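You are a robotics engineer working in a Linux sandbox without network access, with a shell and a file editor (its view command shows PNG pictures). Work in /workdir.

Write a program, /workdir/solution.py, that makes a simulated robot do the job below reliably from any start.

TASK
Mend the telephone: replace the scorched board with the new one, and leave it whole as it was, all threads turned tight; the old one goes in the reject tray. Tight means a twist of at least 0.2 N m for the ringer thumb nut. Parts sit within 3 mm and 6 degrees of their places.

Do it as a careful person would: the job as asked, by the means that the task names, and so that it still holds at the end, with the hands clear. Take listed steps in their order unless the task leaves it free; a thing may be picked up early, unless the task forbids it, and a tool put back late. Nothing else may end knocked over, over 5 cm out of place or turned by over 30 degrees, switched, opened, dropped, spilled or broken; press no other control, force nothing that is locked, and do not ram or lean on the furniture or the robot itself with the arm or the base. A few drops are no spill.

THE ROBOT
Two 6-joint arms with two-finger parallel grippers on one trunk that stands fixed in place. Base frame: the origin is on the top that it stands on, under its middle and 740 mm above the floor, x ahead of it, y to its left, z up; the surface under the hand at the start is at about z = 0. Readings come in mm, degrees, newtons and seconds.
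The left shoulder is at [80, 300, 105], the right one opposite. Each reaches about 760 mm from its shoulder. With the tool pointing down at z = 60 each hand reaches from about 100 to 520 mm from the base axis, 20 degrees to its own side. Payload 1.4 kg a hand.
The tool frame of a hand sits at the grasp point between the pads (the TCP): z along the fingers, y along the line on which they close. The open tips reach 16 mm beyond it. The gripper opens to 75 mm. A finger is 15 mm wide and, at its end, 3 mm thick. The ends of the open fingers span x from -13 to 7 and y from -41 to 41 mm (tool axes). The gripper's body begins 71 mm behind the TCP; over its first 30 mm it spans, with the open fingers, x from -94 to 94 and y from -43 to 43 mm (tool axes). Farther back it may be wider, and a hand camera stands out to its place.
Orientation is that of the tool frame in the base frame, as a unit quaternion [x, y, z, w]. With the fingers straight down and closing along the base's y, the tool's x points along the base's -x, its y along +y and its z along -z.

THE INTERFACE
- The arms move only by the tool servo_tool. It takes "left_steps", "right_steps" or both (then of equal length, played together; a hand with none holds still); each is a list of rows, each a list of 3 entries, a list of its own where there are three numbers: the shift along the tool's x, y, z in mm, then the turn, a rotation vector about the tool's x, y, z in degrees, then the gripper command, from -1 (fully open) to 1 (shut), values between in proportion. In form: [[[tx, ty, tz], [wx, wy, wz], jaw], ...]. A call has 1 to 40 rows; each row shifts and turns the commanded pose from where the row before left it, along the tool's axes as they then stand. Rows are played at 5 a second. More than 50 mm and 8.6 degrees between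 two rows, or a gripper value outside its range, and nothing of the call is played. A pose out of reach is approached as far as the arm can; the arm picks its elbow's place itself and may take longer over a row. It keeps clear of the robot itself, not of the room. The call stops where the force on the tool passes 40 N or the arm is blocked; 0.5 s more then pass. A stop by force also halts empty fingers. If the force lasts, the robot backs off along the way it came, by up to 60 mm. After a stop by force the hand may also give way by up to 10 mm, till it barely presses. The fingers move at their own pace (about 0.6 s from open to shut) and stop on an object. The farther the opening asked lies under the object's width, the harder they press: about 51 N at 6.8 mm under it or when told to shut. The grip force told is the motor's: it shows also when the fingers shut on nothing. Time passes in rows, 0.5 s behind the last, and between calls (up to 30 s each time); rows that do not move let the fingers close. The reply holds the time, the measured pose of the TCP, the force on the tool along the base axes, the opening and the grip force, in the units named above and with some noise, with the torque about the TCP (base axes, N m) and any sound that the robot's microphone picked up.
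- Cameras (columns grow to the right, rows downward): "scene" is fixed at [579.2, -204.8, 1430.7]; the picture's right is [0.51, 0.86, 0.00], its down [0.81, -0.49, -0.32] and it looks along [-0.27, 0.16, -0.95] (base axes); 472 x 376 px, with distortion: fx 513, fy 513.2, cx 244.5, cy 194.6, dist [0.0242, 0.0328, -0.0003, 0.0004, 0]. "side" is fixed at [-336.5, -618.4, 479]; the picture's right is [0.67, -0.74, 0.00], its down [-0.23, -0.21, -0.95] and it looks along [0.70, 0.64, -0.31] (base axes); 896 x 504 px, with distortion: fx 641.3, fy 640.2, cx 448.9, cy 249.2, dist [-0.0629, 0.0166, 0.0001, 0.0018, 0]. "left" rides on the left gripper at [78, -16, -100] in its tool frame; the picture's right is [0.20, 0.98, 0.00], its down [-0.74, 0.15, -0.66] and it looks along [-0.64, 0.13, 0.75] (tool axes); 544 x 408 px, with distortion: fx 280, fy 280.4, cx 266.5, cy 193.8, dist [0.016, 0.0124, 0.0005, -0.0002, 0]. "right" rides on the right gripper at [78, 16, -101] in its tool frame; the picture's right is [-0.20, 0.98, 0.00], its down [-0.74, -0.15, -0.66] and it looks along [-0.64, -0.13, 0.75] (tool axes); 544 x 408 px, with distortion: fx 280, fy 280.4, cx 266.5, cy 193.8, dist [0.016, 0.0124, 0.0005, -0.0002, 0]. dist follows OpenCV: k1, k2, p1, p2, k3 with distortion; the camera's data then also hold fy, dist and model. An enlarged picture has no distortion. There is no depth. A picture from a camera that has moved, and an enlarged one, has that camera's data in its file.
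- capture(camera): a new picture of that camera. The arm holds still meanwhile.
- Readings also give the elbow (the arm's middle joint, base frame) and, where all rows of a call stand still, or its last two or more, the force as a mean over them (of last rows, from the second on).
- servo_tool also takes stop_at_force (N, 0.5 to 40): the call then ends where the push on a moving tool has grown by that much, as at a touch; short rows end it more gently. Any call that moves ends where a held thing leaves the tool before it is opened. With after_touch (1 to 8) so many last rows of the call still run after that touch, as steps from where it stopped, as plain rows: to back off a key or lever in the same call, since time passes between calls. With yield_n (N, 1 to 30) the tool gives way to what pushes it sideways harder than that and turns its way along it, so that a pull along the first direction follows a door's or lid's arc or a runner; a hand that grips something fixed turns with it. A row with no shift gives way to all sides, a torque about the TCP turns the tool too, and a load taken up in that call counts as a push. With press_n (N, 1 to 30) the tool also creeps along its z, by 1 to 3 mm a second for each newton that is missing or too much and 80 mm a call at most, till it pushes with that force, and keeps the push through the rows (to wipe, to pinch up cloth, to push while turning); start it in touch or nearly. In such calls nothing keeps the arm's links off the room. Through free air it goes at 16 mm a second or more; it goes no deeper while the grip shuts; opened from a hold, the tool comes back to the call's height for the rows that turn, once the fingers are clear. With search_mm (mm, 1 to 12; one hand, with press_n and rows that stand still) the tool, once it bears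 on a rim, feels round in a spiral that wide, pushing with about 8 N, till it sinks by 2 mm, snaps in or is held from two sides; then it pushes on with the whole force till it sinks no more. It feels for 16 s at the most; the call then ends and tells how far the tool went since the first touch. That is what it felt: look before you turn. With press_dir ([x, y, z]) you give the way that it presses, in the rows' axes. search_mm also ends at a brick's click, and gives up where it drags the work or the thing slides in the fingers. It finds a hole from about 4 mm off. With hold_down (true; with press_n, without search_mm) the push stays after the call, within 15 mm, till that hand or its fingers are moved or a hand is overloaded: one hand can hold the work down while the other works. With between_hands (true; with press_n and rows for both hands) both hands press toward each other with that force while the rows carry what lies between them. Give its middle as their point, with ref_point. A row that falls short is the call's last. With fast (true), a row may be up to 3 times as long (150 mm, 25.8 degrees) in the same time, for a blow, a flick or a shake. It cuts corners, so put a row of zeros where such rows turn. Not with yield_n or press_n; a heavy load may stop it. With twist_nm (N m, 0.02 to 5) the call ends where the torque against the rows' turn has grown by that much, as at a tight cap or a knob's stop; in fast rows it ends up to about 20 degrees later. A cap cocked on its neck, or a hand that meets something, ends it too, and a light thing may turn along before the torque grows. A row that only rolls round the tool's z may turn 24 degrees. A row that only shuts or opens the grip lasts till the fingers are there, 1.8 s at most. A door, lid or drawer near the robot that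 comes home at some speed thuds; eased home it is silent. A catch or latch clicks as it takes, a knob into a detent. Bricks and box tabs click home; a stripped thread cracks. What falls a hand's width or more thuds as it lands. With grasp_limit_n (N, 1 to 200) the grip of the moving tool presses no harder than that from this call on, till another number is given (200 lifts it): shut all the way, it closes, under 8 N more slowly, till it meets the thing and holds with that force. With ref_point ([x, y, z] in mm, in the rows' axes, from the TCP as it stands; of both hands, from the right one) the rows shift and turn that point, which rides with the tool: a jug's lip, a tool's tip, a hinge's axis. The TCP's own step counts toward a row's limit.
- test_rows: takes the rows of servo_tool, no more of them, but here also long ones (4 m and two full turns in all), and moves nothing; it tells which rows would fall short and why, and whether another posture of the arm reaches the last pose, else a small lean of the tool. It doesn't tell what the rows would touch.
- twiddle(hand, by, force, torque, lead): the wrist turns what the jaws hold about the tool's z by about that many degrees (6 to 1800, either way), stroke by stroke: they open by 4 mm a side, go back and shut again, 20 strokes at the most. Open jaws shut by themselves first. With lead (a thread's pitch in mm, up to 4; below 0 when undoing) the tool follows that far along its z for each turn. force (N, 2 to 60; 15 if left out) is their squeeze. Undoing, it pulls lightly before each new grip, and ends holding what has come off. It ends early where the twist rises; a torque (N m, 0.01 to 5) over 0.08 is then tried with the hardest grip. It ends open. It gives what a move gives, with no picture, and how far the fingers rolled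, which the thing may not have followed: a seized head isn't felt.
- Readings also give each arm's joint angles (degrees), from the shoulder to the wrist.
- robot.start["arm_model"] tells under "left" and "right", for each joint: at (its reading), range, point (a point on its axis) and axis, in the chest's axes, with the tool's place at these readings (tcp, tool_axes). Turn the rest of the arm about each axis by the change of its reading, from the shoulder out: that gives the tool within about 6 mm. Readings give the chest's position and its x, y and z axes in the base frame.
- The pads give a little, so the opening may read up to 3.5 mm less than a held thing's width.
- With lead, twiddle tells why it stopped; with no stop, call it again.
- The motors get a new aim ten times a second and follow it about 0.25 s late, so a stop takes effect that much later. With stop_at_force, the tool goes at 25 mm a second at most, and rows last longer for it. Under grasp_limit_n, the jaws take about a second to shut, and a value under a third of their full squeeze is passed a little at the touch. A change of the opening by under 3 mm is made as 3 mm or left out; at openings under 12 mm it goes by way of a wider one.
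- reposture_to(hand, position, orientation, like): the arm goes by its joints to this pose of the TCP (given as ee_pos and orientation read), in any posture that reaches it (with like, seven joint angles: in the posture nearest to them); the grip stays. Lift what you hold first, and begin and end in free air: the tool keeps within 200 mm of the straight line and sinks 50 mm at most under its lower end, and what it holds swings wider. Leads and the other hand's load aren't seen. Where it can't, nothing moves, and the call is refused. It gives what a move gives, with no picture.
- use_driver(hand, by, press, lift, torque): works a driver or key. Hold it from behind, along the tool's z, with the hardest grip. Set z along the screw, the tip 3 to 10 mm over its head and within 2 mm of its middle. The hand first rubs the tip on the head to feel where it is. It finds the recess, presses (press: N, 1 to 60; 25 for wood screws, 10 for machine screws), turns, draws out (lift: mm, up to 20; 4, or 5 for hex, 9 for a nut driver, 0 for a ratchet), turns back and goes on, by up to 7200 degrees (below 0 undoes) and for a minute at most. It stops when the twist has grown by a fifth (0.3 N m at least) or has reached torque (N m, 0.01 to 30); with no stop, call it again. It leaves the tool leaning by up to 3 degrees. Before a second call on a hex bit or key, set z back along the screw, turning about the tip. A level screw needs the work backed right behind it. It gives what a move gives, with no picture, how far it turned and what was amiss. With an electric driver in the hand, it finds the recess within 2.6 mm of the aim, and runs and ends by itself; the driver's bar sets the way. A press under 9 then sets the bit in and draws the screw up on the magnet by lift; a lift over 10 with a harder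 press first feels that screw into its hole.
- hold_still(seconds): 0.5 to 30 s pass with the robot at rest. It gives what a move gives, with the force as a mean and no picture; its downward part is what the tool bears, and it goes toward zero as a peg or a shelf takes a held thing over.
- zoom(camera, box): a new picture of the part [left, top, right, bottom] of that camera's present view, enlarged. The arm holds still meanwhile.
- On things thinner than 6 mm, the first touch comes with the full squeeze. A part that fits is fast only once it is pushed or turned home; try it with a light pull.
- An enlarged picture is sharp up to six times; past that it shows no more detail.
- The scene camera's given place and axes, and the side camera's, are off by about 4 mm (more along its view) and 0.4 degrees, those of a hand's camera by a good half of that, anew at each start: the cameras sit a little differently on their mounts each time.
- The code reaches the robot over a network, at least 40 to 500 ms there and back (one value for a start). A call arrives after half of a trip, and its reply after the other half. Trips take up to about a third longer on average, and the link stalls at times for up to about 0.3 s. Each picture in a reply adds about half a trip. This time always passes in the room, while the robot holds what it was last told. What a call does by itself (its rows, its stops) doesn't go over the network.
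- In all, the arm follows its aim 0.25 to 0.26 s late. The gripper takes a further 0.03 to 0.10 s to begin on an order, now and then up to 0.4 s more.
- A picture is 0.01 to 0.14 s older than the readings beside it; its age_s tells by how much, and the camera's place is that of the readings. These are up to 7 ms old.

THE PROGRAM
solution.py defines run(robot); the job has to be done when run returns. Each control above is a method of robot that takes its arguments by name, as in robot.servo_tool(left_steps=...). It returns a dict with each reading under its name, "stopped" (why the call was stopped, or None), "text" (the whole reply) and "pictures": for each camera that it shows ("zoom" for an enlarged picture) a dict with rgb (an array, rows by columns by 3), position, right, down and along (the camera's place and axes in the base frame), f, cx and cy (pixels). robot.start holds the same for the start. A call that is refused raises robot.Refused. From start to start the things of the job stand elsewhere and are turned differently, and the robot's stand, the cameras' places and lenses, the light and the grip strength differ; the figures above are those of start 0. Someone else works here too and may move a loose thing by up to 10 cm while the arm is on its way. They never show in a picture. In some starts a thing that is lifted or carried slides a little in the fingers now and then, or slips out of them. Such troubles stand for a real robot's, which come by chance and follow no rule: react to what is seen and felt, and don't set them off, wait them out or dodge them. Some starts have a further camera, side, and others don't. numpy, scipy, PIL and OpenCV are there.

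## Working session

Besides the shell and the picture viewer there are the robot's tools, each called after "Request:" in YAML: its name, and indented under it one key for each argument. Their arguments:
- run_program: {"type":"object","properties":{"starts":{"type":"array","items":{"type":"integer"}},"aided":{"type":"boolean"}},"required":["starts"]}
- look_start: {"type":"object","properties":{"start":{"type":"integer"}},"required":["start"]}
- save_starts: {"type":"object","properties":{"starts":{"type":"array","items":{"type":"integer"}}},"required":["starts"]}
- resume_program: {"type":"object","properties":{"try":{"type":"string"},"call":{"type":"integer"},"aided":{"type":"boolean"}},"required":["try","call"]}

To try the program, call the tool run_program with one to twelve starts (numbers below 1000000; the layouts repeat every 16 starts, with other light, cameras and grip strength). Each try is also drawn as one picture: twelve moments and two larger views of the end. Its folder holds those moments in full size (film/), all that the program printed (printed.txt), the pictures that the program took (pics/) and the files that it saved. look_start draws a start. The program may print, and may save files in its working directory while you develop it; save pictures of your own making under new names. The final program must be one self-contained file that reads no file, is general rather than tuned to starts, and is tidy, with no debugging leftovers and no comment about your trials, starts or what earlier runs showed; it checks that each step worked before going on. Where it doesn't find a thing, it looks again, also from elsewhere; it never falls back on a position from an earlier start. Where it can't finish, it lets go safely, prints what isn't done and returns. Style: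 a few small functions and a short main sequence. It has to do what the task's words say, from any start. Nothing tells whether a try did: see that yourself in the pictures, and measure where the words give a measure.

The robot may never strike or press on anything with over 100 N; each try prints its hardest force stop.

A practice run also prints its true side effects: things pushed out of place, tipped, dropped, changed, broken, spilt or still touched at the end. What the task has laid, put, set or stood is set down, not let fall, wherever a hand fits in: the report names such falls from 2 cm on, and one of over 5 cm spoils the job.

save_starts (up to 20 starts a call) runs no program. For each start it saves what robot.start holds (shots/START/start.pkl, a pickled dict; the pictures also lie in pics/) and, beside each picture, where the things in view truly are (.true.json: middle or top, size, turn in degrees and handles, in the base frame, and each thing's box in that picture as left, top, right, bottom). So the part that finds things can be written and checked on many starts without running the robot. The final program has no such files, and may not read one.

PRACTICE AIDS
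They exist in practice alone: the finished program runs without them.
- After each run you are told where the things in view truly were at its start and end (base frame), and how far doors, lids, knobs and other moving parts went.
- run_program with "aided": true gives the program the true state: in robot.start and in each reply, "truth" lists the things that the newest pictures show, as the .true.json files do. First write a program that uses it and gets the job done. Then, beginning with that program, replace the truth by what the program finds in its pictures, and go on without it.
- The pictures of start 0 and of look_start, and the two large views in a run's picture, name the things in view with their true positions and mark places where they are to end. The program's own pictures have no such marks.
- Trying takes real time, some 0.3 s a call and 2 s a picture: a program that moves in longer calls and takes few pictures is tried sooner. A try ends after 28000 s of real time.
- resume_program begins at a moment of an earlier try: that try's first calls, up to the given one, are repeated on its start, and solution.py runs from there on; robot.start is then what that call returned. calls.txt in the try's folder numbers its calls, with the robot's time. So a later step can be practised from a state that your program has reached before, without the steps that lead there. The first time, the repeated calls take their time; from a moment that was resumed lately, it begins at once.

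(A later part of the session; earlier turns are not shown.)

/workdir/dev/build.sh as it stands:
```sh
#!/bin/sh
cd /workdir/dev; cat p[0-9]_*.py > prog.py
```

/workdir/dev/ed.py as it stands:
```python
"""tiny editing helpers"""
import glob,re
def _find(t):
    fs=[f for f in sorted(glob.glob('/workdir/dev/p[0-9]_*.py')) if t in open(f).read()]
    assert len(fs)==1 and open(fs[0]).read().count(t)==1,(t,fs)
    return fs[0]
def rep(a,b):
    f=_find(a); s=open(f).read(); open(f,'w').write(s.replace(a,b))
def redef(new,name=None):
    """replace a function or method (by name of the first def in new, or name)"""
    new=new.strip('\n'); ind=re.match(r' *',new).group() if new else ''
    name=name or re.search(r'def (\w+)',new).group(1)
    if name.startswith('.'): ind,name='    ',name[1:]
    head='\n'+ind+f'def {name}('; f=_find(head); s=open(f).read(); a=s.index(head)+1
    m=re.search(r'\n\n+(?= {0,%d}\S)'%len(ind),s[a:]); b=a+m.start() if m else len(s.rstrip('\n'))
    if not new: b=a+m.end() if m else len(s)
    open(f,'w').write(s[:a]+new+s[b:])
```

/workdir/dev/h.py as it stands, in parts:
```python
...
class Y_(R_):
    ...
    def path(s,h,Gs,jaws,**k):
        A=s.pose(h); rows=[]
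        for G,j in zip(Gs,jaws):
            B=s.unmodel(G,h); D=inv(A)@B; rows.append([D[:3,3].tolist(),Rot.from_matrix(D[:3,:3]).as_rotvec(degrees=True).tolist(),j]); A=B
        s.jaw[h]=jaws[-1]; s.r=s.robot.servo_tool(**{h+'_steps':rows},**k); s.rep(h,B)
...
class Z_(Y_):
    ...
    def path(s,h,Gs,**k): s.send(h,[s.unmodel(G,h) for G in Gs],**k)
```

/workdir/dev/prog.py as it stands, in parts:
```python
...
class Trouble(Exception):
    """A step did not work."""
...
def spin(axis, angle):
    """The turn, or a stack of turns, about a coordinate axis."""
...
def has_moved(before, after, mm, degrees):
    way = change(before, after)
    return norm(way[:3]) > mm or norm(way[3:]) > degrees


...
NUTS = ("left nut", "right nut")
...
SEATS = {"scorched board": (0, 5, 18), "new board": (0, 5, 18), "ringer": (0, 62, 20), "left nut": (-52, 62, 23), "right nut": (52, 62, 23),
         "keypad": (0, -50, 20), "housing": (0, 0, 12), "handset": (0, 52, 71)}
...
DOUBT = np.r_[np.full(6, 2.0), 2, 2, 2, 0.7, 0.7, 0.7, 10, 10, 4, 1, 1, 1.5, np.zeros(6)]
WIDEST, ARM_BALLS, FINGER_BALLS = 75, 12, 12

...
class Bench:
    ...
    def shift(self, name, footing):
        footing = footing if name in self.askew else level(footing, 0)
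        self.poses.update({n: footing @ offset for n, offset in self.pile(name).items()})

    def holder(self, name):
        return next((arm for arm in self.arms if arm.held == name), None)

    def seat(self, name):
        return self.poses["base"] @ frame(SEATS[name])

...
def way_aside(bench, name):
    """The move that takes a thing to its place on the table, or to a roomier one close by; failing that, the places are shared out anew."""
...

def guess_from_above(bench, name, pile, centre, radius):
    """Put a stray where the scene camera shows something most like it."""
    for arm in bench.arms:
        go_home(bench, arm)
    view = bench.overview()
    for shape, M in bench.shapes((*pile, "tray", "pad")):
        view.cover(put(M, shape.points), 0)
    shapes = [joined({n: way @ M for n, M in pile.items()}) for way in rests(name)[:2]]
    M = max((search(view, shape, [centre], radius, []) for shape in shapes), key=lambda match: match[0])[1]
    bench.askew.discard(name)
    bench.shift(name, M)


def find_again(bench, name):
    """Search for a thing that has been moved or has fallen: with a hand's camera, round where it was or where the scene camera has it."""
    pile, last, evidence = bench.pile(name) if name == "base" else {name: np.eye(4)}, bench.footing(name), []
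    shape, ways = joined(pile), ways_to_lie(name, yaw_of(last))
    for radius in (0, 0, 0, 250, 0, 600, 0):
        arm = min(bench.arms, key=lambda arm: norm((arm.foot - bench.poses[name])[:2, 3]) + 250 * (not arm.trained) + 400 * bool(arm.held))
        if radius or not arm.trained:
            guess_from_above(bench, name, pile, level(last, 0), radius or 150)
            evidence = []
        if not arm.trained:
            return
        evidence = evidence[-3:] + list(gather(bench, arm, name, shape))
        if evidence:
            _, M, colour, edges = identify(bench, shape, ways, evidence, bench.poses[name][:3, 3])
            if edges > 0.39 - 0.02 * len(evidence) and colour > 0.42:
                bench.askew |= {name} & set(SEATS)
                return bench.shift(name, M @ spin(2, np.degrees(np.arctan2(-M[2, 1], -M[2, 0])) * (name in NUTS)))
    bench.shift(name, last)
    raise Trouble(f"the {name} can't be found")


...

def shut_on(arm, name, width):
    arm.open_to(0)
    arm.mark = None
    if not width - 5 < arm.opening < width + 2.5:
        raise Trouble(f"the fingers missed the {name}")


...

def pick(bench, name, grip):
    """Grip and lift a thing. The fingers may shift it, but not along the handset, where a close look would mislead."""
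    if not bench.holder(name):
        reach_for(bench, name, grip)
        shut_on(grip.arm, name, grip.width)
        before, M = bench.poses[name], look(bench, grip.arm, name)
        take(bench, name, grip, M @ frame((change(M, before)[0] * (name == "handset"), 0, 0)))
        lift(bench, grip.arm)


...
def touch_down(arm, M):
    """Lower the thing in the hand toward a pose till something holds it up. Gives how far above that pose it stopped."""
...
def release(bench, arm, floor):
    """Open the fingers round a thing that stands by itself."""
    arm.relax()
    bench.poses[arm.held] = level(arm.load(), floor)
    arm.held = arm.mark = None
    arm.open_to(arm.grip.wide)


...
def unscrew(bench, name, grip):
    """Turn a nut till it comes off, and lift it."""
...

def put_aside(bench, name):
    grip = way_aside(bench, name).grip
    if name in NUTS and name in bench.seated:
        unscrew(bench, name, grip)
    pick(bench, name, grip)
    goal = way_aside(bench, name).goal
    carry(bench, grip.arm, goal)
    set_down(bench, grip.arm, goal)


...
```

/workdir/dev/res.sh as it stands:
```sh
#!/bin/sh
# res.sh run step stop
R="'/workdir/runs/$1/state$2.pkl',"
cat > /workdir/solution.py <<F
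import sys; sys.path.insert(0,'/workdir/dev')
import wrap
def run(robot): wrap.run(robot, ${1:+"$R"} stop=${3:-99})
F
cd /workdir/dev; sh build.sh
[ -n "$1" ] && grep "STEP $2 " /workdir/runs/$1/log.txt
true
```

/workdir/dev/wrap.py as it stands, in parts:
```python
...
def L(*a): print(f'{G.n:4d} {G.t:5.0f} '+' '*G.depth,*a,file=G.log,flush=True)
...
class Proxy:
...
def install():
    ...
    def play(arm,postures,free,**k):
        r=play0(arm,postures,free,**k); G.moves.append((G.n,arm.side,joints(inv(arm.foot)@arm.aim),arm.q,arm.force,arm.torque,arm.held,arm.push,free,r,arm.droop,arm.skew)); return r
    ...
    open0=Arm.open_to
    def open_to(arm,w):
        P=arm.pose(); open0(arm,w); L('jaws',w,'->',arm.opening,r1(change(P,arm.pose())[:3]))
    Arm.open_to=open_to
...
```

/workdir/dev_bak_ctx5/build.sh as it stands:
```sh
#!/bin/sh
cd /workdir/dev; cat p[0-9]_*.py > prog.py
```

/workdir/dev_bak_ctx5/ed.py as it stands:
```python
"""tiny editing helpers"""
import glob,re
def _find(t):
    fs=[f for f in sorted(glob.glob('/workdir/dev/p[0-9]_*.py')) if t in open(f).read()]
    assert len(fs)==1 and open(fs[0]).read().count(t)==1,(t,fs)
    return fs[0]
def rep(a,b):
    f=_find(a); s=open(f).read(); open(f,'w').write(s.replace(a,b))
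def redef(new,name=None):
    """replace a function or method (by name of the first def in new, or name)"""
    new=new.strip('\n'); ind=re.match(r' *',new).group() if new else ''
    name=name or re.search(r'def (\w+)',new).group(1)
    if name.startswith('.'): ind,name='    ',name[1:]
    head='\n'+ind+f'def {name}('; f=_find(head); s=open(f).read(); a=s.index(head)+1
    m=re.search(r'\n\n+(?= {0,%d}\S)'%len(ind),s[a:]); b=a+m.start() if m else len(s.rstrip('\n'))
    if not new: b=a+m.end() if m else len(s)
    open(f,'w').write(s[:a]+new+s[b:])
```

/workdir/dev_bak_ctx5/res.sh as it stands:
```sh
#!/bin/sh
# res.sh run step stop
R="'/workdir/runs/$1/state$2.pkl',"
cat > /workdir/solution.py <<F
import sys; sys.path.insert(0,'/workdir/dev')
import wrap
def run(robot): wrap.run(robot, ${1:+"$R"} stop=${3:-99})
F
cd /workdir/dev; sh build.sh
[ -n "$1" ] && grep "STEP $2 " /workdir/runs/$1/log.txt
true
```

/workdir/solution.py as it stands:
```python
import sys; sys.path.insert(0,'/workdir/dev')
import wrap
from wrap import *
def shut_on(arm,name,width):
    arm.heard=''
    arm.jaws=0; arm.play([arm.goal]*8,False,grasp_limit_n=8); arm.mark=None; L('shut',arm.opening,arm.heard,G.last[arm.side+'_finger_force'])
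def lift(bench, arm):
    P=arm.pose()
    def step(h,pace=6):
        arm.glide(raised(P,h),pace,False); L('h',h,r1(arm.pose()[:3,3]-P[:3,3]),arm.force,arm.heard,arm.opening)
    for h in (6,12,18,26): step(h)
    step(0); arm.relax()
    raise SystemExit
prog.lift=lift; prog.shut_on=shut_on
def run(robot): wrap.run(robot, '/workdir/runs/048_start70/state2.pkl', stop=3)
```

```bash
cd /workdir/dev; python - <<'E'
from ed import *
redef('''
    def open_to(self, width, force=HARDEST):
        self.jaws = width
        self.play([self.goal], False, grasp_limit_n=force)
''')
rep("WIDEST, ARM_BALLS, FINGER_BALLS = 75, 12, 12","WIDEST, HARDEST, ARM_BALLS, FINGER_BALLS = 75, 200, 12, 12")
rep('''def shut_on(arm, name, width):
    arm.open_to(0)''','''def shut_on(arm, name, width, force=HARDEST):
    arm.open_to(0, force)''')
rep("def pick(bench, name, grip):","def pick(bench, name, grip, force=HARDEST):")
rep('''        shut_on(grip.arm, name, grip.width)
        before, M =''','''        shut_on(grip.arm, name, grip.width, force)
        before, M =''')
rep('''def put_aside(bench, name):
    grip = way_aside(bench, name).grip
    if name in NUTS and name in bench.seated:
        unscrew(bench, name, grip)
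''','''def pull_off(bench, name, grip):
    """Lift the housing off its catches. If a knock has undone them, a hard grip would snap them home again, and for good."""
    arm = grip.arm
    pick(bench, name, grip, 8 if any("pop" in one.heard for one in bench.arms) else HARDEST)
    arm.open_to(0)
    if "snap" in arm.heard:
        touch_down(arm, bench.seat(name))
        release(bench, arm, SEATS[name][2])
        bench.seated.add(name)
        raise Trouble(f"the {name} doesn't come off")


def put_aside(bench, name):
    grip = way_aside(bench, name).grip
    if name in NUTS and name in bench.seated:
        unscrew(bench, name, grip)
    if name == "housing" and not bench.holder(name) and not has_moved(bench.poses[name], bench.seat(name), 10, 10):
        pull_off(bench, name, grip)
''')
rep('''def guess_from_above(''','''def as_before(name, M, last):
    """Of the poses in which a stray looks the same, the one to go on with: a nut's x points down, the handset's ends stay on their sides."""
    if name in NUTS:
        return M @ spin(2, np.degrees(np.arctan2(-M[2, 1], -M[2, 0])))
    return M @ spin(2, 180 * (name == "handset" and M[:3, 0] @ last[:3, 0] < 0))


def guess_from_above(''')
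rep('''    bench.askew.discard(name)
    bench.shift(name, M)
''','''    bench.askew.discard(name)
    bench.shift(name, as_before(name, M, centre))
''')
rep("bench.shift(name, M @ spin(2, np.degrees(np.arctan2(-M[2, 1], -M[2, 0])) * (name in NUTS)))","bench.shift(name, as_before(name, M, last))")
E
sed -i 's/def open_to(arm,w):/def open_to(arm,w,*a):/; s/open0(arm,w);/open0(arm,w,*a);/' wrap.py
cd /workdir; sh dev/res.sh 048_start70 2 4
```

```text
  95   251  ==== STEP 2 put_aside housing real 710 cpu 186
```

Request:
resume_program:
  try: "048_start70"
  call: 95

```text
start 70: the program ran to its end; ended at 339 s after 48 calls; force stops 0; side effects: none; picture: runs/051_start70/film.png
truly, at the start (base frame, mm): telephone base middle [315.0, -154.0, 16.0], turned -40.0 degrees; new board middle [254.0, 299.0, 20.0], turned -87.0 degrees; telephone keypad middle [282.0, -192.0, 41.0], turned -40.0 degrees; telephone handset middle [348.0, -114.0, 95.0], turned -40.0 degrees; telephone housing middle [315.0, -154.0, 62.0], turned -40.0 degrees; reject tray top [345.0, -450.0, 4.0], turned -90.0 degrees; antistatic pad middle [254.0, 299.0, 4.0], turned -90.0 degrees; reject tray middle [345.0, -450.0, 16.0], turned -90.0 degrees; leaflet middle [618.0, -45.0, 133.0], turned -86.0 degrees; closure cover middle [365.0, -705.0, 22.0], turned 0.0 degrees
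truly, at the end (base frame, mm): telephone base middle [314.0, -154.0, 16.0], turned -40.0 degrees; new board middle [254.0, 299.0, 20.0], turned -87.0 degrees; bell ringer middle [354.0, -106.0, 31.0], turned -40.0 degrees; telephone keypad middle [438.0, -290.0, 21.0], turned 175.0 degrees; telephone handset middle [248.0, 53.0, 24.0], turned 34.0 degrees; ringer thumb nut middle [315.0, -72.0, 40.0], turned -40.0 degrees; ringer thumb nut middle [395.0, -139.0, 40.0], turned -40.0 degrees; telephone housing middle [76.0, -567.0, 50.0], turned -89.0 degrees; scorched board middle [318.0, -150.0, 30.0], turned -40.0 degrees; reject tray top [345.0, -450.0, 4.0], turned -90.0 degrees; reject tray middle [345.0, -450.0, 16.0], turned -90.0 degrees; antistatic pad middle [254.0, 299.0, 4.0], turned -90.0 degrees; leaflet middle [618.0, -45.0, 133.0], turned -86.0 degrees; closure cover middle [365.0, -705.0, 22.0], turned 0.0 degrees
```

```bash
cd /workdir; cut -c1-150 runs/051_start70/log.txt | sed -n 8,50p
```

```text
 106   271   settle 3 [-0.5, 0.2, -1.4, -0.4, -0.2, 0.3]
 107   273  jaws 0 -> 21.9 [0.5, 0.1, -1.1]
 108   273  look base [0.45] [2.3, 2.3] moved [-0.6, 0.3, -0.2, 0.0, 0.0, 0.0] arm [-0.0, -0.0, -0.1] 
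 108   273  lift
 110   278   settle 1 [1.4, -0.8, 5.4, 0.7, 0.2, -0.2]
 111   278   held housing [0.41, 0.4] slid [0.1, 0.1, -0.2, 0.2, 0.0, -0.2] o 21.9 
 112   279  jaws 0 -> 21.4 [-0.5, -0.0, -0.3]
 112   279  carry
 113   285  set_down
 114   285   held housing [0.48, 0.47] slid [-0.2, -0.1, 0.2, 0.1, 0.1, 0.0] o 21.4 
 114   285   clutter 0.0
 115   288   settle 1 [0.4, -1.1, -0.3, -0.0, 0.1, 0.2]
 116   290   touch_down 1.4
 118   292   jaws 32 -> 31.5 [-0.0, 0.1, -0.0]
 118   292   withdraw housing
 121   297   look housing [0.43] [3.7, 3.8] moved [-1.2, 0.5, 0.0, -0.1, -0.1, -0.2] arm [-0.2, -0.1, 2.3] 
 121   297  ==== STEP 3 put_aside keypad real 36 cpu 7
 121   297  reach_for keypad right tilt0
 121   297   train base
 122   306   sights 116 [255.6, 461.6] 420
 123   306   look base [0.54] [11.8, 11.8] moved [-1.9, 0.0, 0.2, -0.0, 0.1, 0.2] arm [0.0, 0.1, 0.2] 
 125   308   look base [0.54] [11.6, 11.7] moved [0.2, -0.3, 0.1, -0.1, 0.0, 0.0] arm [0.0, 0.1, 0.1] 
 127   311   look base [0.51] [11.3, 11.3] moved [0.2, 0.1, -0.0, -0.0, 0.1, -0.2] arm [-0.0, 0.1, 0.0] 
 128   314   settle 0 [0.5, 0.4, 0.2, 0.1, -0.1, -0.0]
 129   316  jaws 0 -> 55.4 [0.2, 0.4, 0.2]
 130   316  look base [0.48] [10.2, 10.2] moved [-0.6, -0.2, 0.2, 0.0, -0.1, -0.1] arm [-0.0, -0.0, 0.1] 
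 130   316  lift
 132   321   settle 1 [0.0, 0.4, 2.6, 0.0, 0.3, -0.0]
 133   321   held keypad [0.52, 0.51] slid [-0.3, -0.1, 0.3, 0.2, -0.8, 0.0] o 55.4 
 133   321  carry
 134   327  set_down
 135   327   held keypad [0.55, 0.55] slid [-0.2, -0.1, 0.1, 0.1, -0.1, 0.0] o 55.4 
 135   327   clutter 0.0
 137   330   settle 2 [-0.6, -0.6, 1.5, 0.2, -0.4, 0.1]
 138   332   touch_down 0.9
 140   334   jaws 72 -> 72.4 [-0.2, -0.5, 0.7]
 140   334   withdraw keypad
 143   339   look keypad [0.58] [7.1, 7.1] moved [0.2, 1.6, 0.3, -0.0, -0.0, -0.1] arm [0.1, 0.2, 0.6] 
 143   339  ==== STEP 4 put_aside left nut real 69 cpu 13
 143   339  STOPPED
 143   339  real 69 cpu 13 MB 169
```

```bash
cd /workdir
sh dev/build.sh 2>/dev/null || (cd dev; sh build.sh); cp dev/prog.py solution.py; awk 'length>150' solution.py | wc -l; python -m pyflakes solution.py 2>&1 | head; head -30 solution.py; wc solution.py
```

```text
0
python3.13: No module named pyflakes
"""Mend the telephone: take it apart, swap the scorched board for the new one, and put it together again.

Things are found by matching solid models to pictures: roughly in the scene camera, exactly in a hand's camera.
Every close look also corrects the model of that arm, whose readings are some millimetres and degrees off.
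Poses are 4x4 matrices in the base frame; lengths are in mm and angles in degrees.
"""
from collections import namedtuple
from copy import copy
from functools import cached_property
from itertools import chain, product

import cv2
import numpy as np
from numpy.linalg import inv, norm
from scipy.spatial import ConvexHull
from scipy.spatial.transform import Rotation


class Trouble(Exception):
    """A step did not work."""


class Lost(Trouble):
    """A thing is not where it was thought to be."""

    def __init__(self, name):
        super().__init__(f"the {name} is not to be seen")
        self.name = name


  2058  14037 105905 solution.py
```

Request:
run_program:
  starts: [90,91,92,93,94,95,96,97,98,99,100,101]

```text
start 90: the program ran to its end; ended at 837 s after 217 calls; force stops 0; side effects: none; picture: runs/052_start90/film.png
truly, at the start (base frame, mm): telephone base middle [327.0, -112.0, 16.0], turned -82.0 degrees; new board middle [264.0, 233.0, 20.0], turned -79.0 degrees; telephone keypad middle [278.0, -119.0, 41.0], turned -82.0 degrees; telephone handset middle [379.0, -105.0, 95.0], turned -82.0 degrees; telephone housing middle [327.0, -112.0, 62.0], turned -82.0 degrees; scorched board middle [332.0, -111.0, 30.0], turned -82.0 degrees; reject tray top [345.0, -450.0, 4.0], turned -90.0 degrees; antistatic pad middle [264.0, 233.0, 4.0], turned -82.0 degrees; reject tray middle [345.0, -450.0, 16.0], turned -90.0 degrees; leaflet middle [583.0, -16.0, 133.0], turned -88.0 degrees; closure cover middle [365.0, -705.0, 22.0], turned 0.0 degrees
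truly, at the end (base frame, mm): telephone base middle [338.0, -123.0, 16.0], turned -81.0 degrees; new board middle [264.0, 233.0, 20.0], turned -79.0 degrees; bell ringer middle [399.0, -112.0, 31.0], turned -81.0 degrees; telephone keypad middle [289.0, -131.0, 41.0], turned -81.0 degrees; telephone handset middle [251.0, 62.0, 24.0], turned -169.0 degrees; ringer thumb nut middle [392.0, -61.0, 40.0], turned -81.0 degrees; ringer thumb nut middle [409.0, -164.0, 40.0], turned -80.0 degrees; telephone housing middle [316.0, -169.0, 78.0], turned 57.0 degrees; scorched board middle [343.0, -122.0, 30.0], turned -81.0 degrees; reject tray top [345.0, -450.0, 4.0], turned -90.0 degrees; antistatic pad middle [264.0, 233.0, 4.0], turned -82.0 degrees; reject tray middle [345.0, -450.0, 16.0], turned -90.0 degrees
housing: the housing doesn't come off
housing: the housing doesn't come off
housing: the base is not to be seen
housing: the base is not to be seen
housing: the housing doesn't come off
housing: the base is not to be seen
housing: the base is not to be seen
housing: the base is not to be seen
housing: the base is not to be seen
gave up on the housing; not done: put aside (housing), put aside (keypad), put aside (left nut), put aside (right nut), put aside (ringer), reject (scorched board), put back (new board), put back (ringer), screw on (left nut), screw on (right nut), put back (keypad), snap on (housing), put back (handset)

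start 91: the program ran to its end; ended at 2303 s after 1081 calls; force stops 0; side effects: none; picture: runs/052_start91/film.png
truly, at the start (base frame, mm): telephone base middle [312.0, 204.0, 16.0], turned -76.0 degrees; new board middle [422.0, 503.0, 20.0], turned -93.0 degrees; telephone keypad middle [264.0, 192.0, 41.0], turned -76.0 degrees; telephone handset middle [363.0, 217.0, 95.0], turned -76.0 degrees; telephone housing middle [312.0, 204.0, 62.0], turned -76.0 degrees; reject tray top [345.0, -250.0, 4.0], turned -90.0 degrees; reject tray middle [345.0, -250.0, 16.0], turned -90.0 degrees; leaflet middle [592.0, 164.0, 133.0], turned -85.0 degrees; antistatic pad middle [421.0, 503.0, 4.0], turned -96.0 degrees; closure cover middle [365.0, -505.0, 22.0], turned 0.0 degrees; tray thumb nut middle [485.0, -640.0, 8.0], turned 90.0 degrees
truly, at the end (base frame, mm): telephone base middle [311.0, 205.0, 16.0], turned -76.0 degrees; new board middle [315.0, 206.0, 30.0], turned -76.0 degrees; telephone keypad middle [262.0, 194.0, 41.0], turned -76.0 degrees; telephone handset middle [361.0, 218.0, 95.0], turned -76.0 degrees; telephone housing middle [311.0, 205.0, 62.0], turned -76.0 degrees; scorched board middle [343.0, -254.0, 16.0], turned -89.0 degrees; reject tray top [345.0, -250.0, 4.0], turned -90.0 degrees; reject tray middle [345.0, -250.0, 16.0], turned -90.0 degrees; closure cover middle [365.0, -505.0, 22.0], turned 0.0 degrees; antistatic pad middle [422.0, 503.0, 4.0], turned -96.0 degrees; leaflet middle [592.0, 164.0, 133.0], turned -85.0 degrees; cover thumb nut middle [359.0, -640.0, 8.0], turned 90.0 degrees; cover thumb nut middle [421.0, -640.0, 8.0], turned 90.0 degrees

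start 92: the program ran to its end; ended at 1823 s after 938 calls; force stops 0; side effects: none; picture: runs/052_start92/film.png
truly, at the start (base frame, mm): telephone base middle [289.0, -208.0, 16.0], turned -74.0 degrees; new board middle [181.0, 125.0, 20.0], turned -71.0 degrees; telephone keypad middle [241.0, -222.0, 41.0], turned -74.0 degrees; telephone handset middle [339.0, -194.0, 95.0], turned -74.0 degrees; telephone housing middle [289.0, -208.0, 62.0], turned -74.0 degrees; reject tray top [345.0, -450.0, 4.0], turned -90.0 degrees; reject tray middle [345.0, -450.0, 16.0], turned -90.0 degrees; antistatic pad middle [181.0, 125.0, 4.0], turned -74.0 degrees; leaflet middle [582.0, 33.0, 133.0], turned -102.0 degrees; closure cover middle [365.0, -705.0, 22.0], turned 0.0 degrees
truly, at the end (base frame, mm): telephone base middle [288.0, -209.0, 16.0], turned -75.0 degrees; new board middle [293.0, -208.0, 30.0], turned -76.0 degrees; telephone keypad middle [239.0, -224.0, 41.0], turned -75.0 degrees; telephone handset middle [338.0, -197.0, 95.0], turned -76.0 degrees; telephone housing middle [288.0, -209.0, 62.0], turned -75.0 degrees; scorched board middle [343.0, -450.0, 16.0], turned -90.0 degrees; reject tray top [345.0, -450.0, 4.0], turned -90.0 degrees; antistatic pad middle [181.0, 125.0, 4.0], turned -74.0 degrees; reject tray middle [345.0, -450.0, 16.0], turned -90.0 degrees
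handset: the right arm was stopped: stopped in row 6 (right hand): the held thing left the tool; the commanded pose is now the measured one

start 93: the program ran to its end; ended at 2224 s after 1148 calls; force stops 0; side effects: none; picture: runs/052_start93/film.png
truly, at the start (base frame, mm): telephone base middle [350.0, 4.0, 16.0], turned -141.0 degrees; new board middle [378.0, 294.0, 20.0], turned -97.0 degrees; telephone keypad middle [318.0, 43.0, 41.0], turned -141.0 degrees; telephone handset middle [383.0, -36.0, 95.0], turned -141.0 degrees; telephone housing middle [350.0, 4.0, 62.0], turned -141.0 degrees; scorched board middle [353.0, 0.0, 30.0], turned -141.0 degrees; reject tray top [345.0, -450.0, 4.0], turned -90.0 degrees; antistatic pad middle [378.0, 294.0, 4.0], turned -100.0 degrees; reject tray middle [345.0, -450.0, 16.0], turned -90.0 degrees; leaflet middle [623.0, -125.0, 133.0], turned -94.0 degrees; closure cover middle [365.0, -705.0, 22.0], turned 0.0 degrees
truly, at the end (base frame, mm): telephone base middle [351.0, 3.0, 16.0], turned -142.0 degrees; new board middle [355.0, -1.0, 30.0], turned -142.0 degrees; bell ringer middle [389.0, -45.0, 31.0], turned -142.0 degrees; telephone keypad middle [320.0, 42.0, 41.0], turned -142.0 degrees; telephone handset middle [382.0, -38.0, 95.0], turned -142.0 degrees; ringer thumb nut middle [431.0, -14.0, 40.0], turned -11.0 degrees; ringer thumb nut middle [349.0, -78.0, 40.0], turned -33.0 degrees; telephone housing middle [351.0, 3.0, 62.0], turned -142.0 degrees; scorched board middle [345.0, -453.0, 16.0], turned 78.0 degrees; reject tray top [345.0, -450.0, 4.0], turned -90.0 degrees; antistatic pad middle [378.0, 294.0, 4.0], turned -100.0 degrees; reject tray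 middle [345.0, -450.0, 16.0], turned -90.0 degrees

start 94: the program ran to its end; ended at 2143 s after 1244 calls; force stops 0; side effects: none; picture: runs/052_start94/film.png
truly, at the start (base frame, mm): telephone base middle [326.0, -52.0, 16.0], turned -115.0 degrees; new board middle [248.0, 221.0, 20.0], turned -85.0 degrees; telephone keypad middle [281.0, -31.0, 41.0], turned -115.0 degrees; telephone handset middle [374.0, -73.0, 95.0], turned -115.0 degrees; telephone housing middle [326.0, -52.0, 62.0], turned -115.0 degrees; reject tray top [295.0, -400.0, 4.0], turned -90.0 degrees; reject tray middle [295.0, -400.0, 16.0], turned -90.0 degrees; antistatic pad middle [248.0, 221.0, 4.0], turned -88.0 degrees; leaflet middle [576.0, -8.0, 133.0], turned -90.0 degrees; closure cover middle [315.0, -655.0, 22.0], turned 0.0 degrees
truly, at the end (base frame, mm): telephone base middle [327.0, -52.0, 16.0], turned -115.0 degrees; new board middle [332.0, -55.0, 30.0], turned -115.0 degrees; telephone keypad middle [282.0, -30.0, 41.0], turned -115.0 degrees; telephone handset middle [373.0, -74.0, 95.0], turned -116.0 degrees; ringer thumb nut middle [406.0, -31.0, 40.0], turned 153.0 degrees; telephone housing middle [327.0, -52.0, 62.0], turned -115.0 degrees; scorched board middle [294.0, -401.0, 16.0], turned -90.0 degrees; reject tray top [295.0, -400.0, 4.0], turned -90.0 degrees; antistatic pad middle [248.0, 221.0, 4.0], turned -88.0 degrees; reject tray middle [295.0, -400.0, 16.0], turned -90.0 degrees; closure cover middle [315.0, -655.0, 22.0], turned 0.0 degrees
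new board: the new board doesn't go onto its seat
housing: the housing is not to be seen

start 95: the program ran to its end; ended at 1906 s after 1066 calls; force stops 0; side effects: none; picture: runs/052_start95/film.png
truly, at the start (base frame, mm): telephone base middle [187.0, 91.0, 16.0], turned -98.0 degrees; new board middle [219.0, 440.0, 20.0], turned -95.0 degrees; telephone keypad middle [137.0, 97.0, 41.0], turned -98.0 degrees; telephone handset middle [239.0, 84.0, 95.0], turned -98.0 degrees; telephone housing middle [187.0, 91.0, 62.0], turned -98.0 degrees; scorched board middle [192.0, 90.0, 30.0], turned -98.0 degrees; reject tray top [345.0, -150.0, 4.0], turned -90.0 degrees; leaflet middle [554.0, 292.0, 133.0], turned -104.0 degrees; closure cover middle [365.0, -405.0, 22.0], turned 0.0 degrees; reject tray middle [345.0, -150.0, 16.0], turned -90.0 degrees; antistatic pad middle [219.0, 439.0, 4.0], turned -98.0 degrees; cover thumb nut middle [421.0, -540.0, 8.0], turned 90.0 degrees; tray thumb nut middle [485.0, -540.0, 8.0], turned 90.0 degrees; cover thumb nut middle [297.0, -540.0, 8.0], turned 90.0 degrees; cover thumb nut middle [235.0, -540.0, 8.0], turned 90.0 degrees
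truly, at the end (base frame, mm): telephone base middle [187.0, 92.0, 16.0], turned -97.0 degrees; new board middle [192.0, 91.0, 30.0], turned -97.0 degrees; telephone keypad middle [136.0, 99.0, 41.0], turned -97.0 degrees; telephone handset middle [239.0, 87.0, 95.0], turned -97.0 degrees; telephone housing middle [187.0, 92.0, 62.0], turned -97.0 degrees; scorched board middle [348.0, -150.0, 16.0], turned -90.0 degrees; reject tray top [345.0, -150.0, 4.0], turned -90.0 degrees; antistatic pad middle [219.0, 439.0, 4.0], turned -98.0 degrees; closure cover middle [365.0, -405.0, 22.0], turned 0.0 degrees; reject tray middle [345.0, -150.0, 16.0], turned -90.0 degrees; cover thumb nut middle [235.0, -540.0, 8.0], turned 90.0 degrees; cover thumb nut middle [297.0, -540.0, 8.0], turned 90.0 degrees; cover thumb nut middle [359.0, -540.0, 8.0], turned 90.0 degrees; leaflet middle [554.0, 292.0, 133.0], turned -104.0 degrees; cover thumb nut middle [421.0, -540.0, 8.0], turned 90.0 degrees; tray thumb nut middle [485.0, -540.0, 8.0], turned 90.0 degrees

start 96: the program ran to its end; ended at 1888 s after 1046 calls; force stops 0; side effects: none; picture: runs/052_start96/film.png
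truly, at the start (base frame, mm): telephone base middle [270.0, 72.0, 16.0], turned -91.0 degrees; new board middle [262.0, 423.0, 20.0], turned -88.0 degrees; telephone keypad middle [220.0, 73.0, 41.0], turned -91.0 degrees; telephone handset middle [322.0, 71.0, 95.0], turned -91.0 degrees; telephone housing middle [270.0, 72.0, 62.0], turned -91.0 degrees; reject tray top [345.0, -250.0, 4.0], turned -90.0 degrees; reject tray middle [345.0, -250.0, 16.0], turned -90.0 degrees; leaflet middle [576.0, 180.0, 133.0], turned -87.0 degrees; antistatic pad middle [262.0, 422.0, 4.0], turned -91.0 degrees; closure cover middle [365.0, -505.0, 22.0], turned 0.0 degrees; cover thumb nut middle [359.0, -640.0, 8.0], turned 90.0 degrees; tray thumb nut middle [485.0, -640.0, 8.0], turned 90.0 degrees; cover thumb nut middle [297.0, -640.0, 8.0], turned 90.0 degrees; cover thumb nut middle [235.0, -640.0, 8.0], turned 90.0 degrees
truly, at the end (base frame, mm): telephone base middle [271.0, 73.0, 16.0], turned -92.0 degrees; new board middle [277.0, 72.0, 30.0], turned -92.0 degrees; telephone keypad middle [220.0, 73.0, 41.0], turned -92.0 degrees; telephone handset middle [323.0, 70.0, 95.0], turned -91.0 degrees; telephone housing middle [271.0, 73.0, 62.0], turned -92.0 degrees; scorched board middle [344.0, -253.0, 16.0], turned -90.0 degrees; reject tray top [345.0, -250.0, 4.0], turned -90.0 degrees; reject tray middle [345.0, -250.0, 16.0], turned -90.0 degrees; antistatic pad middle [261.0, 422.0, 4.0], turned -91.0 degrees; closure cover middle [365.0, -505.0, 22.0], turned 0.0 degrees; leaflet middle [576.0, 180.0, 133.0], turned -87.0 degrees; cover thumb nut middle [235.0, -640.0, 8.0], turned 90.0 degrees; cover thumb nut middle [297.0, -640.0, 8.0], turned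 90.0 degrees; cover thumb nut middle [359.0, -640.0, 8.0], turned 90.0 degrees; cover thumb nut middle [421.0, -640.0, 8.0], turned 90.0 degrees
ringer: the ringer has been moved

start 97: the program ran to its end; ended at 2675 s after 1155 calls; force stops 0; side effects: none; picture: runs/052_start97/film.png
truly, at the start (base frame, mm): telephone base middle [264.0, -190.0, 16.0], turned -58.0 degrees; new board middle [330.0, 234.0, 20.0], turned -95.0 degrees; telephone keypad middle [221.0, -216.0, 41.0], turned -58.0 degrees; telephone handset middle [308.0, -163.0, 95.0], turned -58.0 degrees; telephone housing middle [264.0, -190.0, 62.0], turned -58.0 degrees; reject tray top [295.0, -450.0, 4.0], turned -90.0 degrees; antistatic pad middle [330.0, 234.0, 4.0], turned -98.0 degrees; leaflet middle [520.0, -111.0, 133.0], turned -87.0 degrees; reject tray middle [295.0, -450.0, 16.0], turned -90.0 degrees; closure cover middle [315.0, -705.0, 22.0], turned 0.0 degrees
truly, at the end (base frame, mm): telephone base middle [263.0, -189.0, 16.0], turned -59.0 degrees; new board middle [267.0, -187.0, 30.0], turned -59.0 degrees; bell ringer middle [316.0, -157.0, 31.0], turned -58.0 degrees; telephone keypad middle [221.0, -215.0, 41.0], turned -59.0 degrees; telephone handset middle [307.0, -162.0, 95.0], turned -59.0 degrees; ringer thumb nut middle [290.0, -112.0, 40.0], turned -152.0 degrees; ringer thumb nut middle [344.0, -201.0, 40.0], turned 168.0 degrees; telephone housing middle [263.0, -189.0, 62.0], turned -59.0 degrees; scorched board middle [293.0, -451.0, 16.0], turned -90.0 degrees; reject tray top [295.0, -450.0, 4.0], turned -90.0 degrees; antistatic pad middle [330.0, 234.0, 4.0], turned -98.0 degrees; reject tray middle [295.0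, -450.0, 16.0], turned -90.0 degrees; leaflet middle [520.0, -111.0, 133.0], turned -87.0 degrees
ringer: something is in the way of the ringer
right nut: the right nut is not to be seen
housing: the base is not to be seen

start 98: the program ran to its end; ended at 2087 s after 1020 calls; force stops 0; side effects: none; picture: runs/052_start98/film.png
truly, at the start (base frame, mm): telephone base middle [266.0, 94.0, 16.0], turned -58.0 degrees; new board middle [282.0, 376.0, 20.0], turned -98.0 degrees; telephone keypad middle [223.0, 68.0, 41.0], turned -58.0 degrees; telephone handset middle [310.0, 121.0, 95.0], turned -58.0 degrees; telephone housing middle [266.0, 94.0, 62.0], turned -58.0 degrees; reject tray top [345.0, -250.0, 4.0], turned -90.0 degrees; reject tray middle [345.0, -250.0, 16.0], turned -90.0 degrees; antistatic pad middle [282.0, 376.0, 4.0], turned -101.0 degrees; closure cover middle [365.0, -505.0, 22.0], turned 0.0 degrees; leaflet middle [614.0, 170.0, 133.0], turned -86.0 degrees; cover thumb nut middle [421.0, -640.0, 8.0], turned 90.0 degrees; cover thumb nut middle [359.0, -640.0, 8.0], turned 90.0 degrees; tray thumb nut middle [485.0, -640.0, 8.0], turned 90.0 degrees; cover thumb nut middle [297.0, -640.0, 8.0], turned 90.0 degrees; cover thumb nut middle [235.0, -640.0, 8.0], turned 90.0 degrees
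truly, at the end (base frame, mm): telephone base middle [267.0, 95.0, 16.0], turned -57.0 degrees; new board middle [272.0, 97.0, 30.0], turned -57.0 degrees; telephone keypad middle [225.0, 68.0, 41.0], turned -57.0 degrees; telephone handset middle [311.0, 124.0, 95.0], turned -57.0 degrees; telephone housing middle [267.0, 95.0, 62.0], turned -57.0 degrees; scorched board middle [346.0, -250.0, 16.0], turned -90.0 degrees; reject tray top [345.0, -250.0, 4.0], turned -90.0 degrees; antistatic pad middle [282.0, 376.0, 4.0], turned -101.0 degrees; reject tray middle [345.0, -250.0, 16.0], turned -90.0 degrees; closure cover middle [365.0, -505.0, 22.0], turned 0.0 degrees; cover thumb nut middle [235.0, -640.0, 8.0], turned 90.0 degrees; cover thumb nut middle [297.0, -640.0, 8.0], turned 90.0 degrees; leaflet middle [614.0, 170.0, 133.0], turned -86.0 degrees; cover thumb nut middle [359.0, -640.0, 8.0], turned 90.0 degrees; cover thumb nut middle [421.0, -640.0, 8.0], turned 90.0 degrees
handset: the left arm was stopped: stopped in row 5 (left hand): the held thing left the tool; the commanded pose is now the measured one

start 99: the program ran to its end; ended at 1910 s after 1049 calls; force stops 0; side effects: none; picture: runs/052_start99/film.png
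truly, at the start (base frame, mm): telephone base middle [278.0, 29.0, 16.0], turned -73.0 degrees; new board middle [365.0, 269.0, 20.0], turned -95.0 degrees; telephone keypad middle [231.0, 15.0, 41.0], turned -73.0 degrees; telephone handset middle [328.0, 44.0, 95.0], turned -73.0 degrees; telephone housing middle [278.0, 29.0, 62.0], turned -73.0 degrees; scorched board middle [283.0, 30.0, 30.0], turned -73.0 degrees; reject tray top [345.0, -450.0, 4.0], turned -90.0 degrees; antistatic pad middle [365.0, 269.0, 4.0], turned -98.0 degrees; reject tray middle [345.0, -450.0, 16.0], turned -90.0 degrees; leaflet middle [556.0, -81.0, 133.0], turned -90.0 degrees; closure cover middle [365.0, -705.0, 22.0], turned 0.0 degrees
truly, at the end (base frame, mm): telephone base middle [277.0, 28.0, 16.0], turned -74.0 degrees; new board middle [282.0, 29.0, 30.0], turned -74.0 degrees; telephone keypad middle [230.0, 13.0, 41.0], turned -74.0 degrees; telephone handset middle [328.0, 41.0, 95.0], turned -74.0 degrees; telephone housing middle [277.0, 28.0, 62.0], turned -75.0 degrees; scorched board middle [344.0, -450.0, 16.0], turned -90.0 degrees; reject tray top [345.0, -450.0, 4.0], turned -90.0 degrees; antistatic pad middle [365.0, 269.0, 4.0], turned -98.0 degrees; reject tray middle [345.0, -450.0, 16.0], turned -90.0 degrees; leaflet middle [556.0, -81.0, 133.0], turned -90.0 degrees

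start 100: the program ran to its end; ended at 1342 s after 531 calls; force stops 0; side effects: none; picture: runs/052_start100/film.png
truly, at the start (base frame, mm): telephone base middle [290.0, 490.0, 16.0], turned -34.0 degrees; new board middle [198.0, 726.0, 20.0], turned -74.0 degrees; telephone keypad middle [262.0, 449.0, 41.0], turned -34.0 degrees; telephone handset middle [320.0, 533.0, 95.0], turned -34.0 degrees; telephone housing middle [290.0, 490.0, 62.0], turned -34.0 degrees; reject tray top [345.0, 50.0, 4.0], turned -90.0 degrees; cover thumb nut middle [421.0, -340.0, 8.0], turned 90.0 degrees; cover thumb nut middle [359.0, -340.0, 8.0], turned 90.0 degrees; antistatic pad middle [198.0, 725.0, 4.0], turned -77.0 degrees; tray thumb nut middle [485.0, -340.0, 8.0], turned 90.0 degrees; closure cover middle [365.0, -205.0, 22.0], turned 0.0 degrees; cover thumb nut middle [297.0, -340.0, 8.0], turned 90.0 degrees; cover thumb nut middle [235.0, -340.0, 8.0], turned 90.0 degrees; leaflet middle [629.0, -540.0, 133.0], turned -90.0 degrees; reject tray middle [345.0, 50.0, 16.0], turned -90.0 degrees
truly, at the end (base frame, mm): telephone base middle [290.0, 490.0, 16.0], turned -35.0 degrees; new board middle [291.0, 494.0, 30.0], turned -35.0 degrees; bell ringer middle [399.0, 468.0, 12.0], turned -130.0 degrees; telephone keypad middle [169.0, -58.0, 21.0], turned -59.0 degrees; telephone handset middle [67.0, 563.0, 24.0], turned -73.0 degrees; ringer thumb nut middle [171.0, 552.0, 18.0], turned 138.0 degrees; ringer thumb nut middle [356.0, 652.0, 18.0], turned 89.0 degrees; telephone housing middle [267.0, 250.0, 50.0], turned -81.0 degrees; scorched board middle [346.0, 48.0, 16.0], turned -90.0 degrees; reject tray top [345.0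, 50.0, 4.0], turned -90.0 degrees; cover thumb nut middle [235.0, -340.0, 8.0], turned 90.0 degrees; cover thumb nut middle [297.0, -340.0, 8.0], turned 90.0 degrees; cover thumb nut middle [359.0, -340.0, 8.0], turned 90.0 degrees; closure cover middle [365.0, -205.0, 22.0], turned 0.0 degrees; cover thumb nut middle [421.0, -340.0, 8.0], turned 90.0 degrees; tray thumb nut middle [485.0, -340.0, 8.0], turned 90.0 degrees
ringer: the left arm was stopped: stopped in row 8 (left hand): the held thing left the tool; the commanded pose is now the measured one
ringer: there is no room on the table
ringer: there is no room on the table
ringer: there is no room on the table
ringer: there is no room on the table
ringer: there is no room on the table
ringer: there is no room on the table
ringer: there is no room on the table
ringer: there is no room on the table
gave up on the ringer; not done: put back (ringer), screw on (left nut), screw on (right nut), put back (keypad), snap on (housing), put back (handset)

start 101: the program ran to its end; ended at 2075 s after 972 calls; force stops 0; side effects: none; picture: runs/052_start101/film.png
truly, at the start (base frame, mm): telephone base middle [225.0, 547.0, 16.0], turned -44.0 degrees; new board middle [181.0, 888.0, 20.0], turned -75.0 degrees; telephone keypad middle [190.0, 511.0, 41.0], turned -44.0 degrees; telephone handset middle [261.0, 585.0, 95.0], turned -44.0 degrees; telephone housing middle [225.0, 547.0, 62.0], turned -44.0 degrees; scorched board middle [228.0, 551.0, 30.0], turned -44.0 degrees; reject tray top [345.0, 250.0, 4.0], turned -90.0 degrees; reject tray middle [345.0, 250.0, 16.0], turned -90.0 degrees; cover thumb nut middle [421.0, -140.0, 8.0], turned 90.0 degrees; cover thumb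 nut middle [359.0, -140.0, 8.0], turned 90.0 degrees; tray thumb nut middle [485.0, -140.0, 8.0], turned 90.0 degrees; cover thumb nut middle [297.0, -140.0, 8.0], turned 90.0 degrees; leaflet middle [629.0, -340.0, 133.0], turned -90.0 degrees; cover thumb nut middle [235.0, -140.0, 8.0], turned 90.0 degrees; earth link middle [420.0, -555.0, 20.0], turned -90.0 degrees; desiccant cartridge middle [495.0, -555.0, 23.0], turned 90.0 degrees
truly, at the end (base frame, mm): telephone base middle [226.0, 546.0, 16.0], turned -43.0 degrees; new board middle [229.0, 550.0, 30.0], turned -43.0 degrees; telephone keypad middle [191.0, 510.0, 41.0], turned -44.0 degrees; telephone handset middle [260.0, 583.0, 95.0], turned -43.0 degrees; telephone housing middle [226.0, 546.0, 62.0], turned -44.0 degrees; scorched board middle [347.0, 250.0, 16.0], turned 90.0 degrees; reject tray top [345.0, 250.0, 4.0], turned -90.0 degrees; reject tray middle [345.0, 250.0, 16.0], turned -90.0 degrees; cover thumb nut middle [235.0, -140.0, 8.0], turned 90.0 degrees; cover thumb nut middle [297.0, -140.0, 8.0], turned 90.0 degrees; cover thumb nut middle [359.0, -140.0, 8.0], turned 90.0 degrees; cover thumb nut middle [421.0, -140.0, 8.0], turned 90.0 degrees; splice tray middle [285.0, -555.0, 5.0], turned 1.0 degrees; tray thumb nut middle [485.0, -140.0, 8.0], turned 90.0 degrees; earth link middle [420.0, -555.0, 20.0], turned -90.0 degrees; closure cover middle [365.0, -5.0, 22.0], turned 0.0 degrees
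```

```bash
cd /workdir; ls runs/052_start90 runs/052_start90/film; ls runs/052_start90/pics | wc -l; sed -n 45,75p runs/052_start90/calls.txt | tr '\n' ';'
```

```text
runs/052_start90:
calls.txt
film
film.png
pics
printed.txt
solution.py

runs/052_start90/film:
00_0s.png
01_14s.png
02_62s.png
03_97s.png
04_123s.png
05_160s.png
06_203s.png
07_268s.png
08_389s.png
09_553s.png
10_690s.png
11_837s.png
158
45 135.3 s capture;46 138.2 s servo_tool;47 138.5 s capture;48 140.3 s servo_tool;49 142.6 s servo_tool;50 143.7 s servo_tool;51 144.7 s servo_tool;52 146.1 s servo_tool;53 146.4 s capture;54 150.6 s servo_tool;55 152.9 s servo_tool;56 154.0 s servo_tool;57 155.1 s servo_tool;58 155.4 s capture;59 156.6 s servo_tool;60 160.5 s servo_tool;61 161.9 s servo_tool;62 163.1 s servo_tool;63 164.6 s servo_tool;64 166.1 s servo_tool;65 169.2 s servo_tool;66 174.9 s servo_tool;67 175.4 s capture;68 178.8 s servo_tool;69 179.1 s capture;70 183.2 s servo_tool;71 183.5 s capture;72 187.8 s servo_tool;73 190.2 s servo_tool;74 190.5 s capture;75 194.7 s servo_tool;
```

View /workdir/runs/052_start90/film.png

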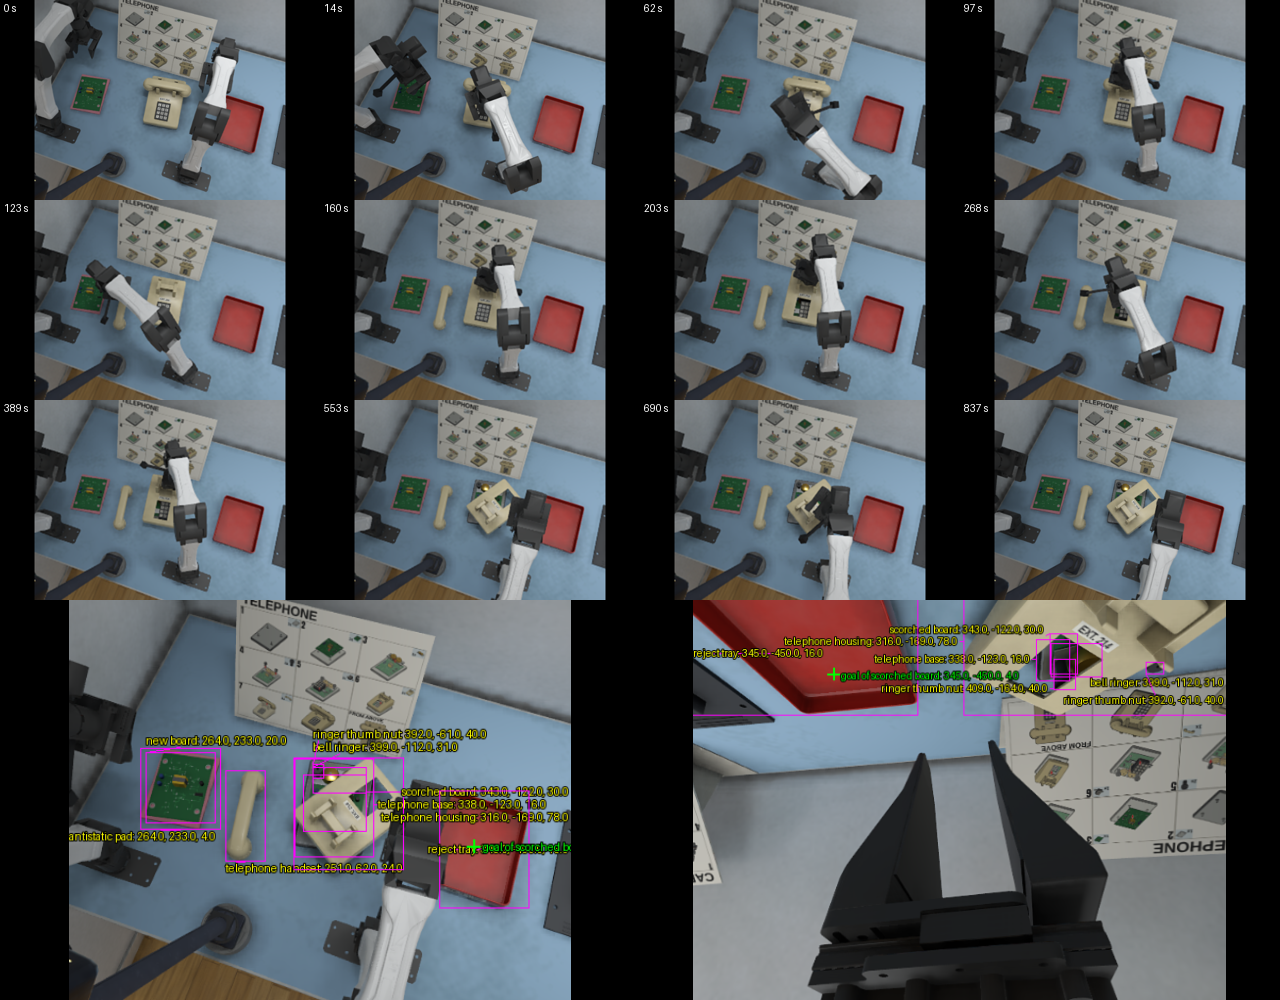

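```bash
cd /workdir
cat > solution.py <<'F'
import sys; sys.path.insert(0,'/workdir/dev')
import wrap
from wrap import *
lift0=prog.lift
def lift(bench,arm):
    lift0(bench,arm)
    if arm.held=='housing': L('HEARD',repr(arm.heard),arm.force); raise SystemExit
prog.lift=lift
def run(robot): wrap.run(robot, stop=3)
F
cd dev; sh build.sh
```

```text
(no output)
```

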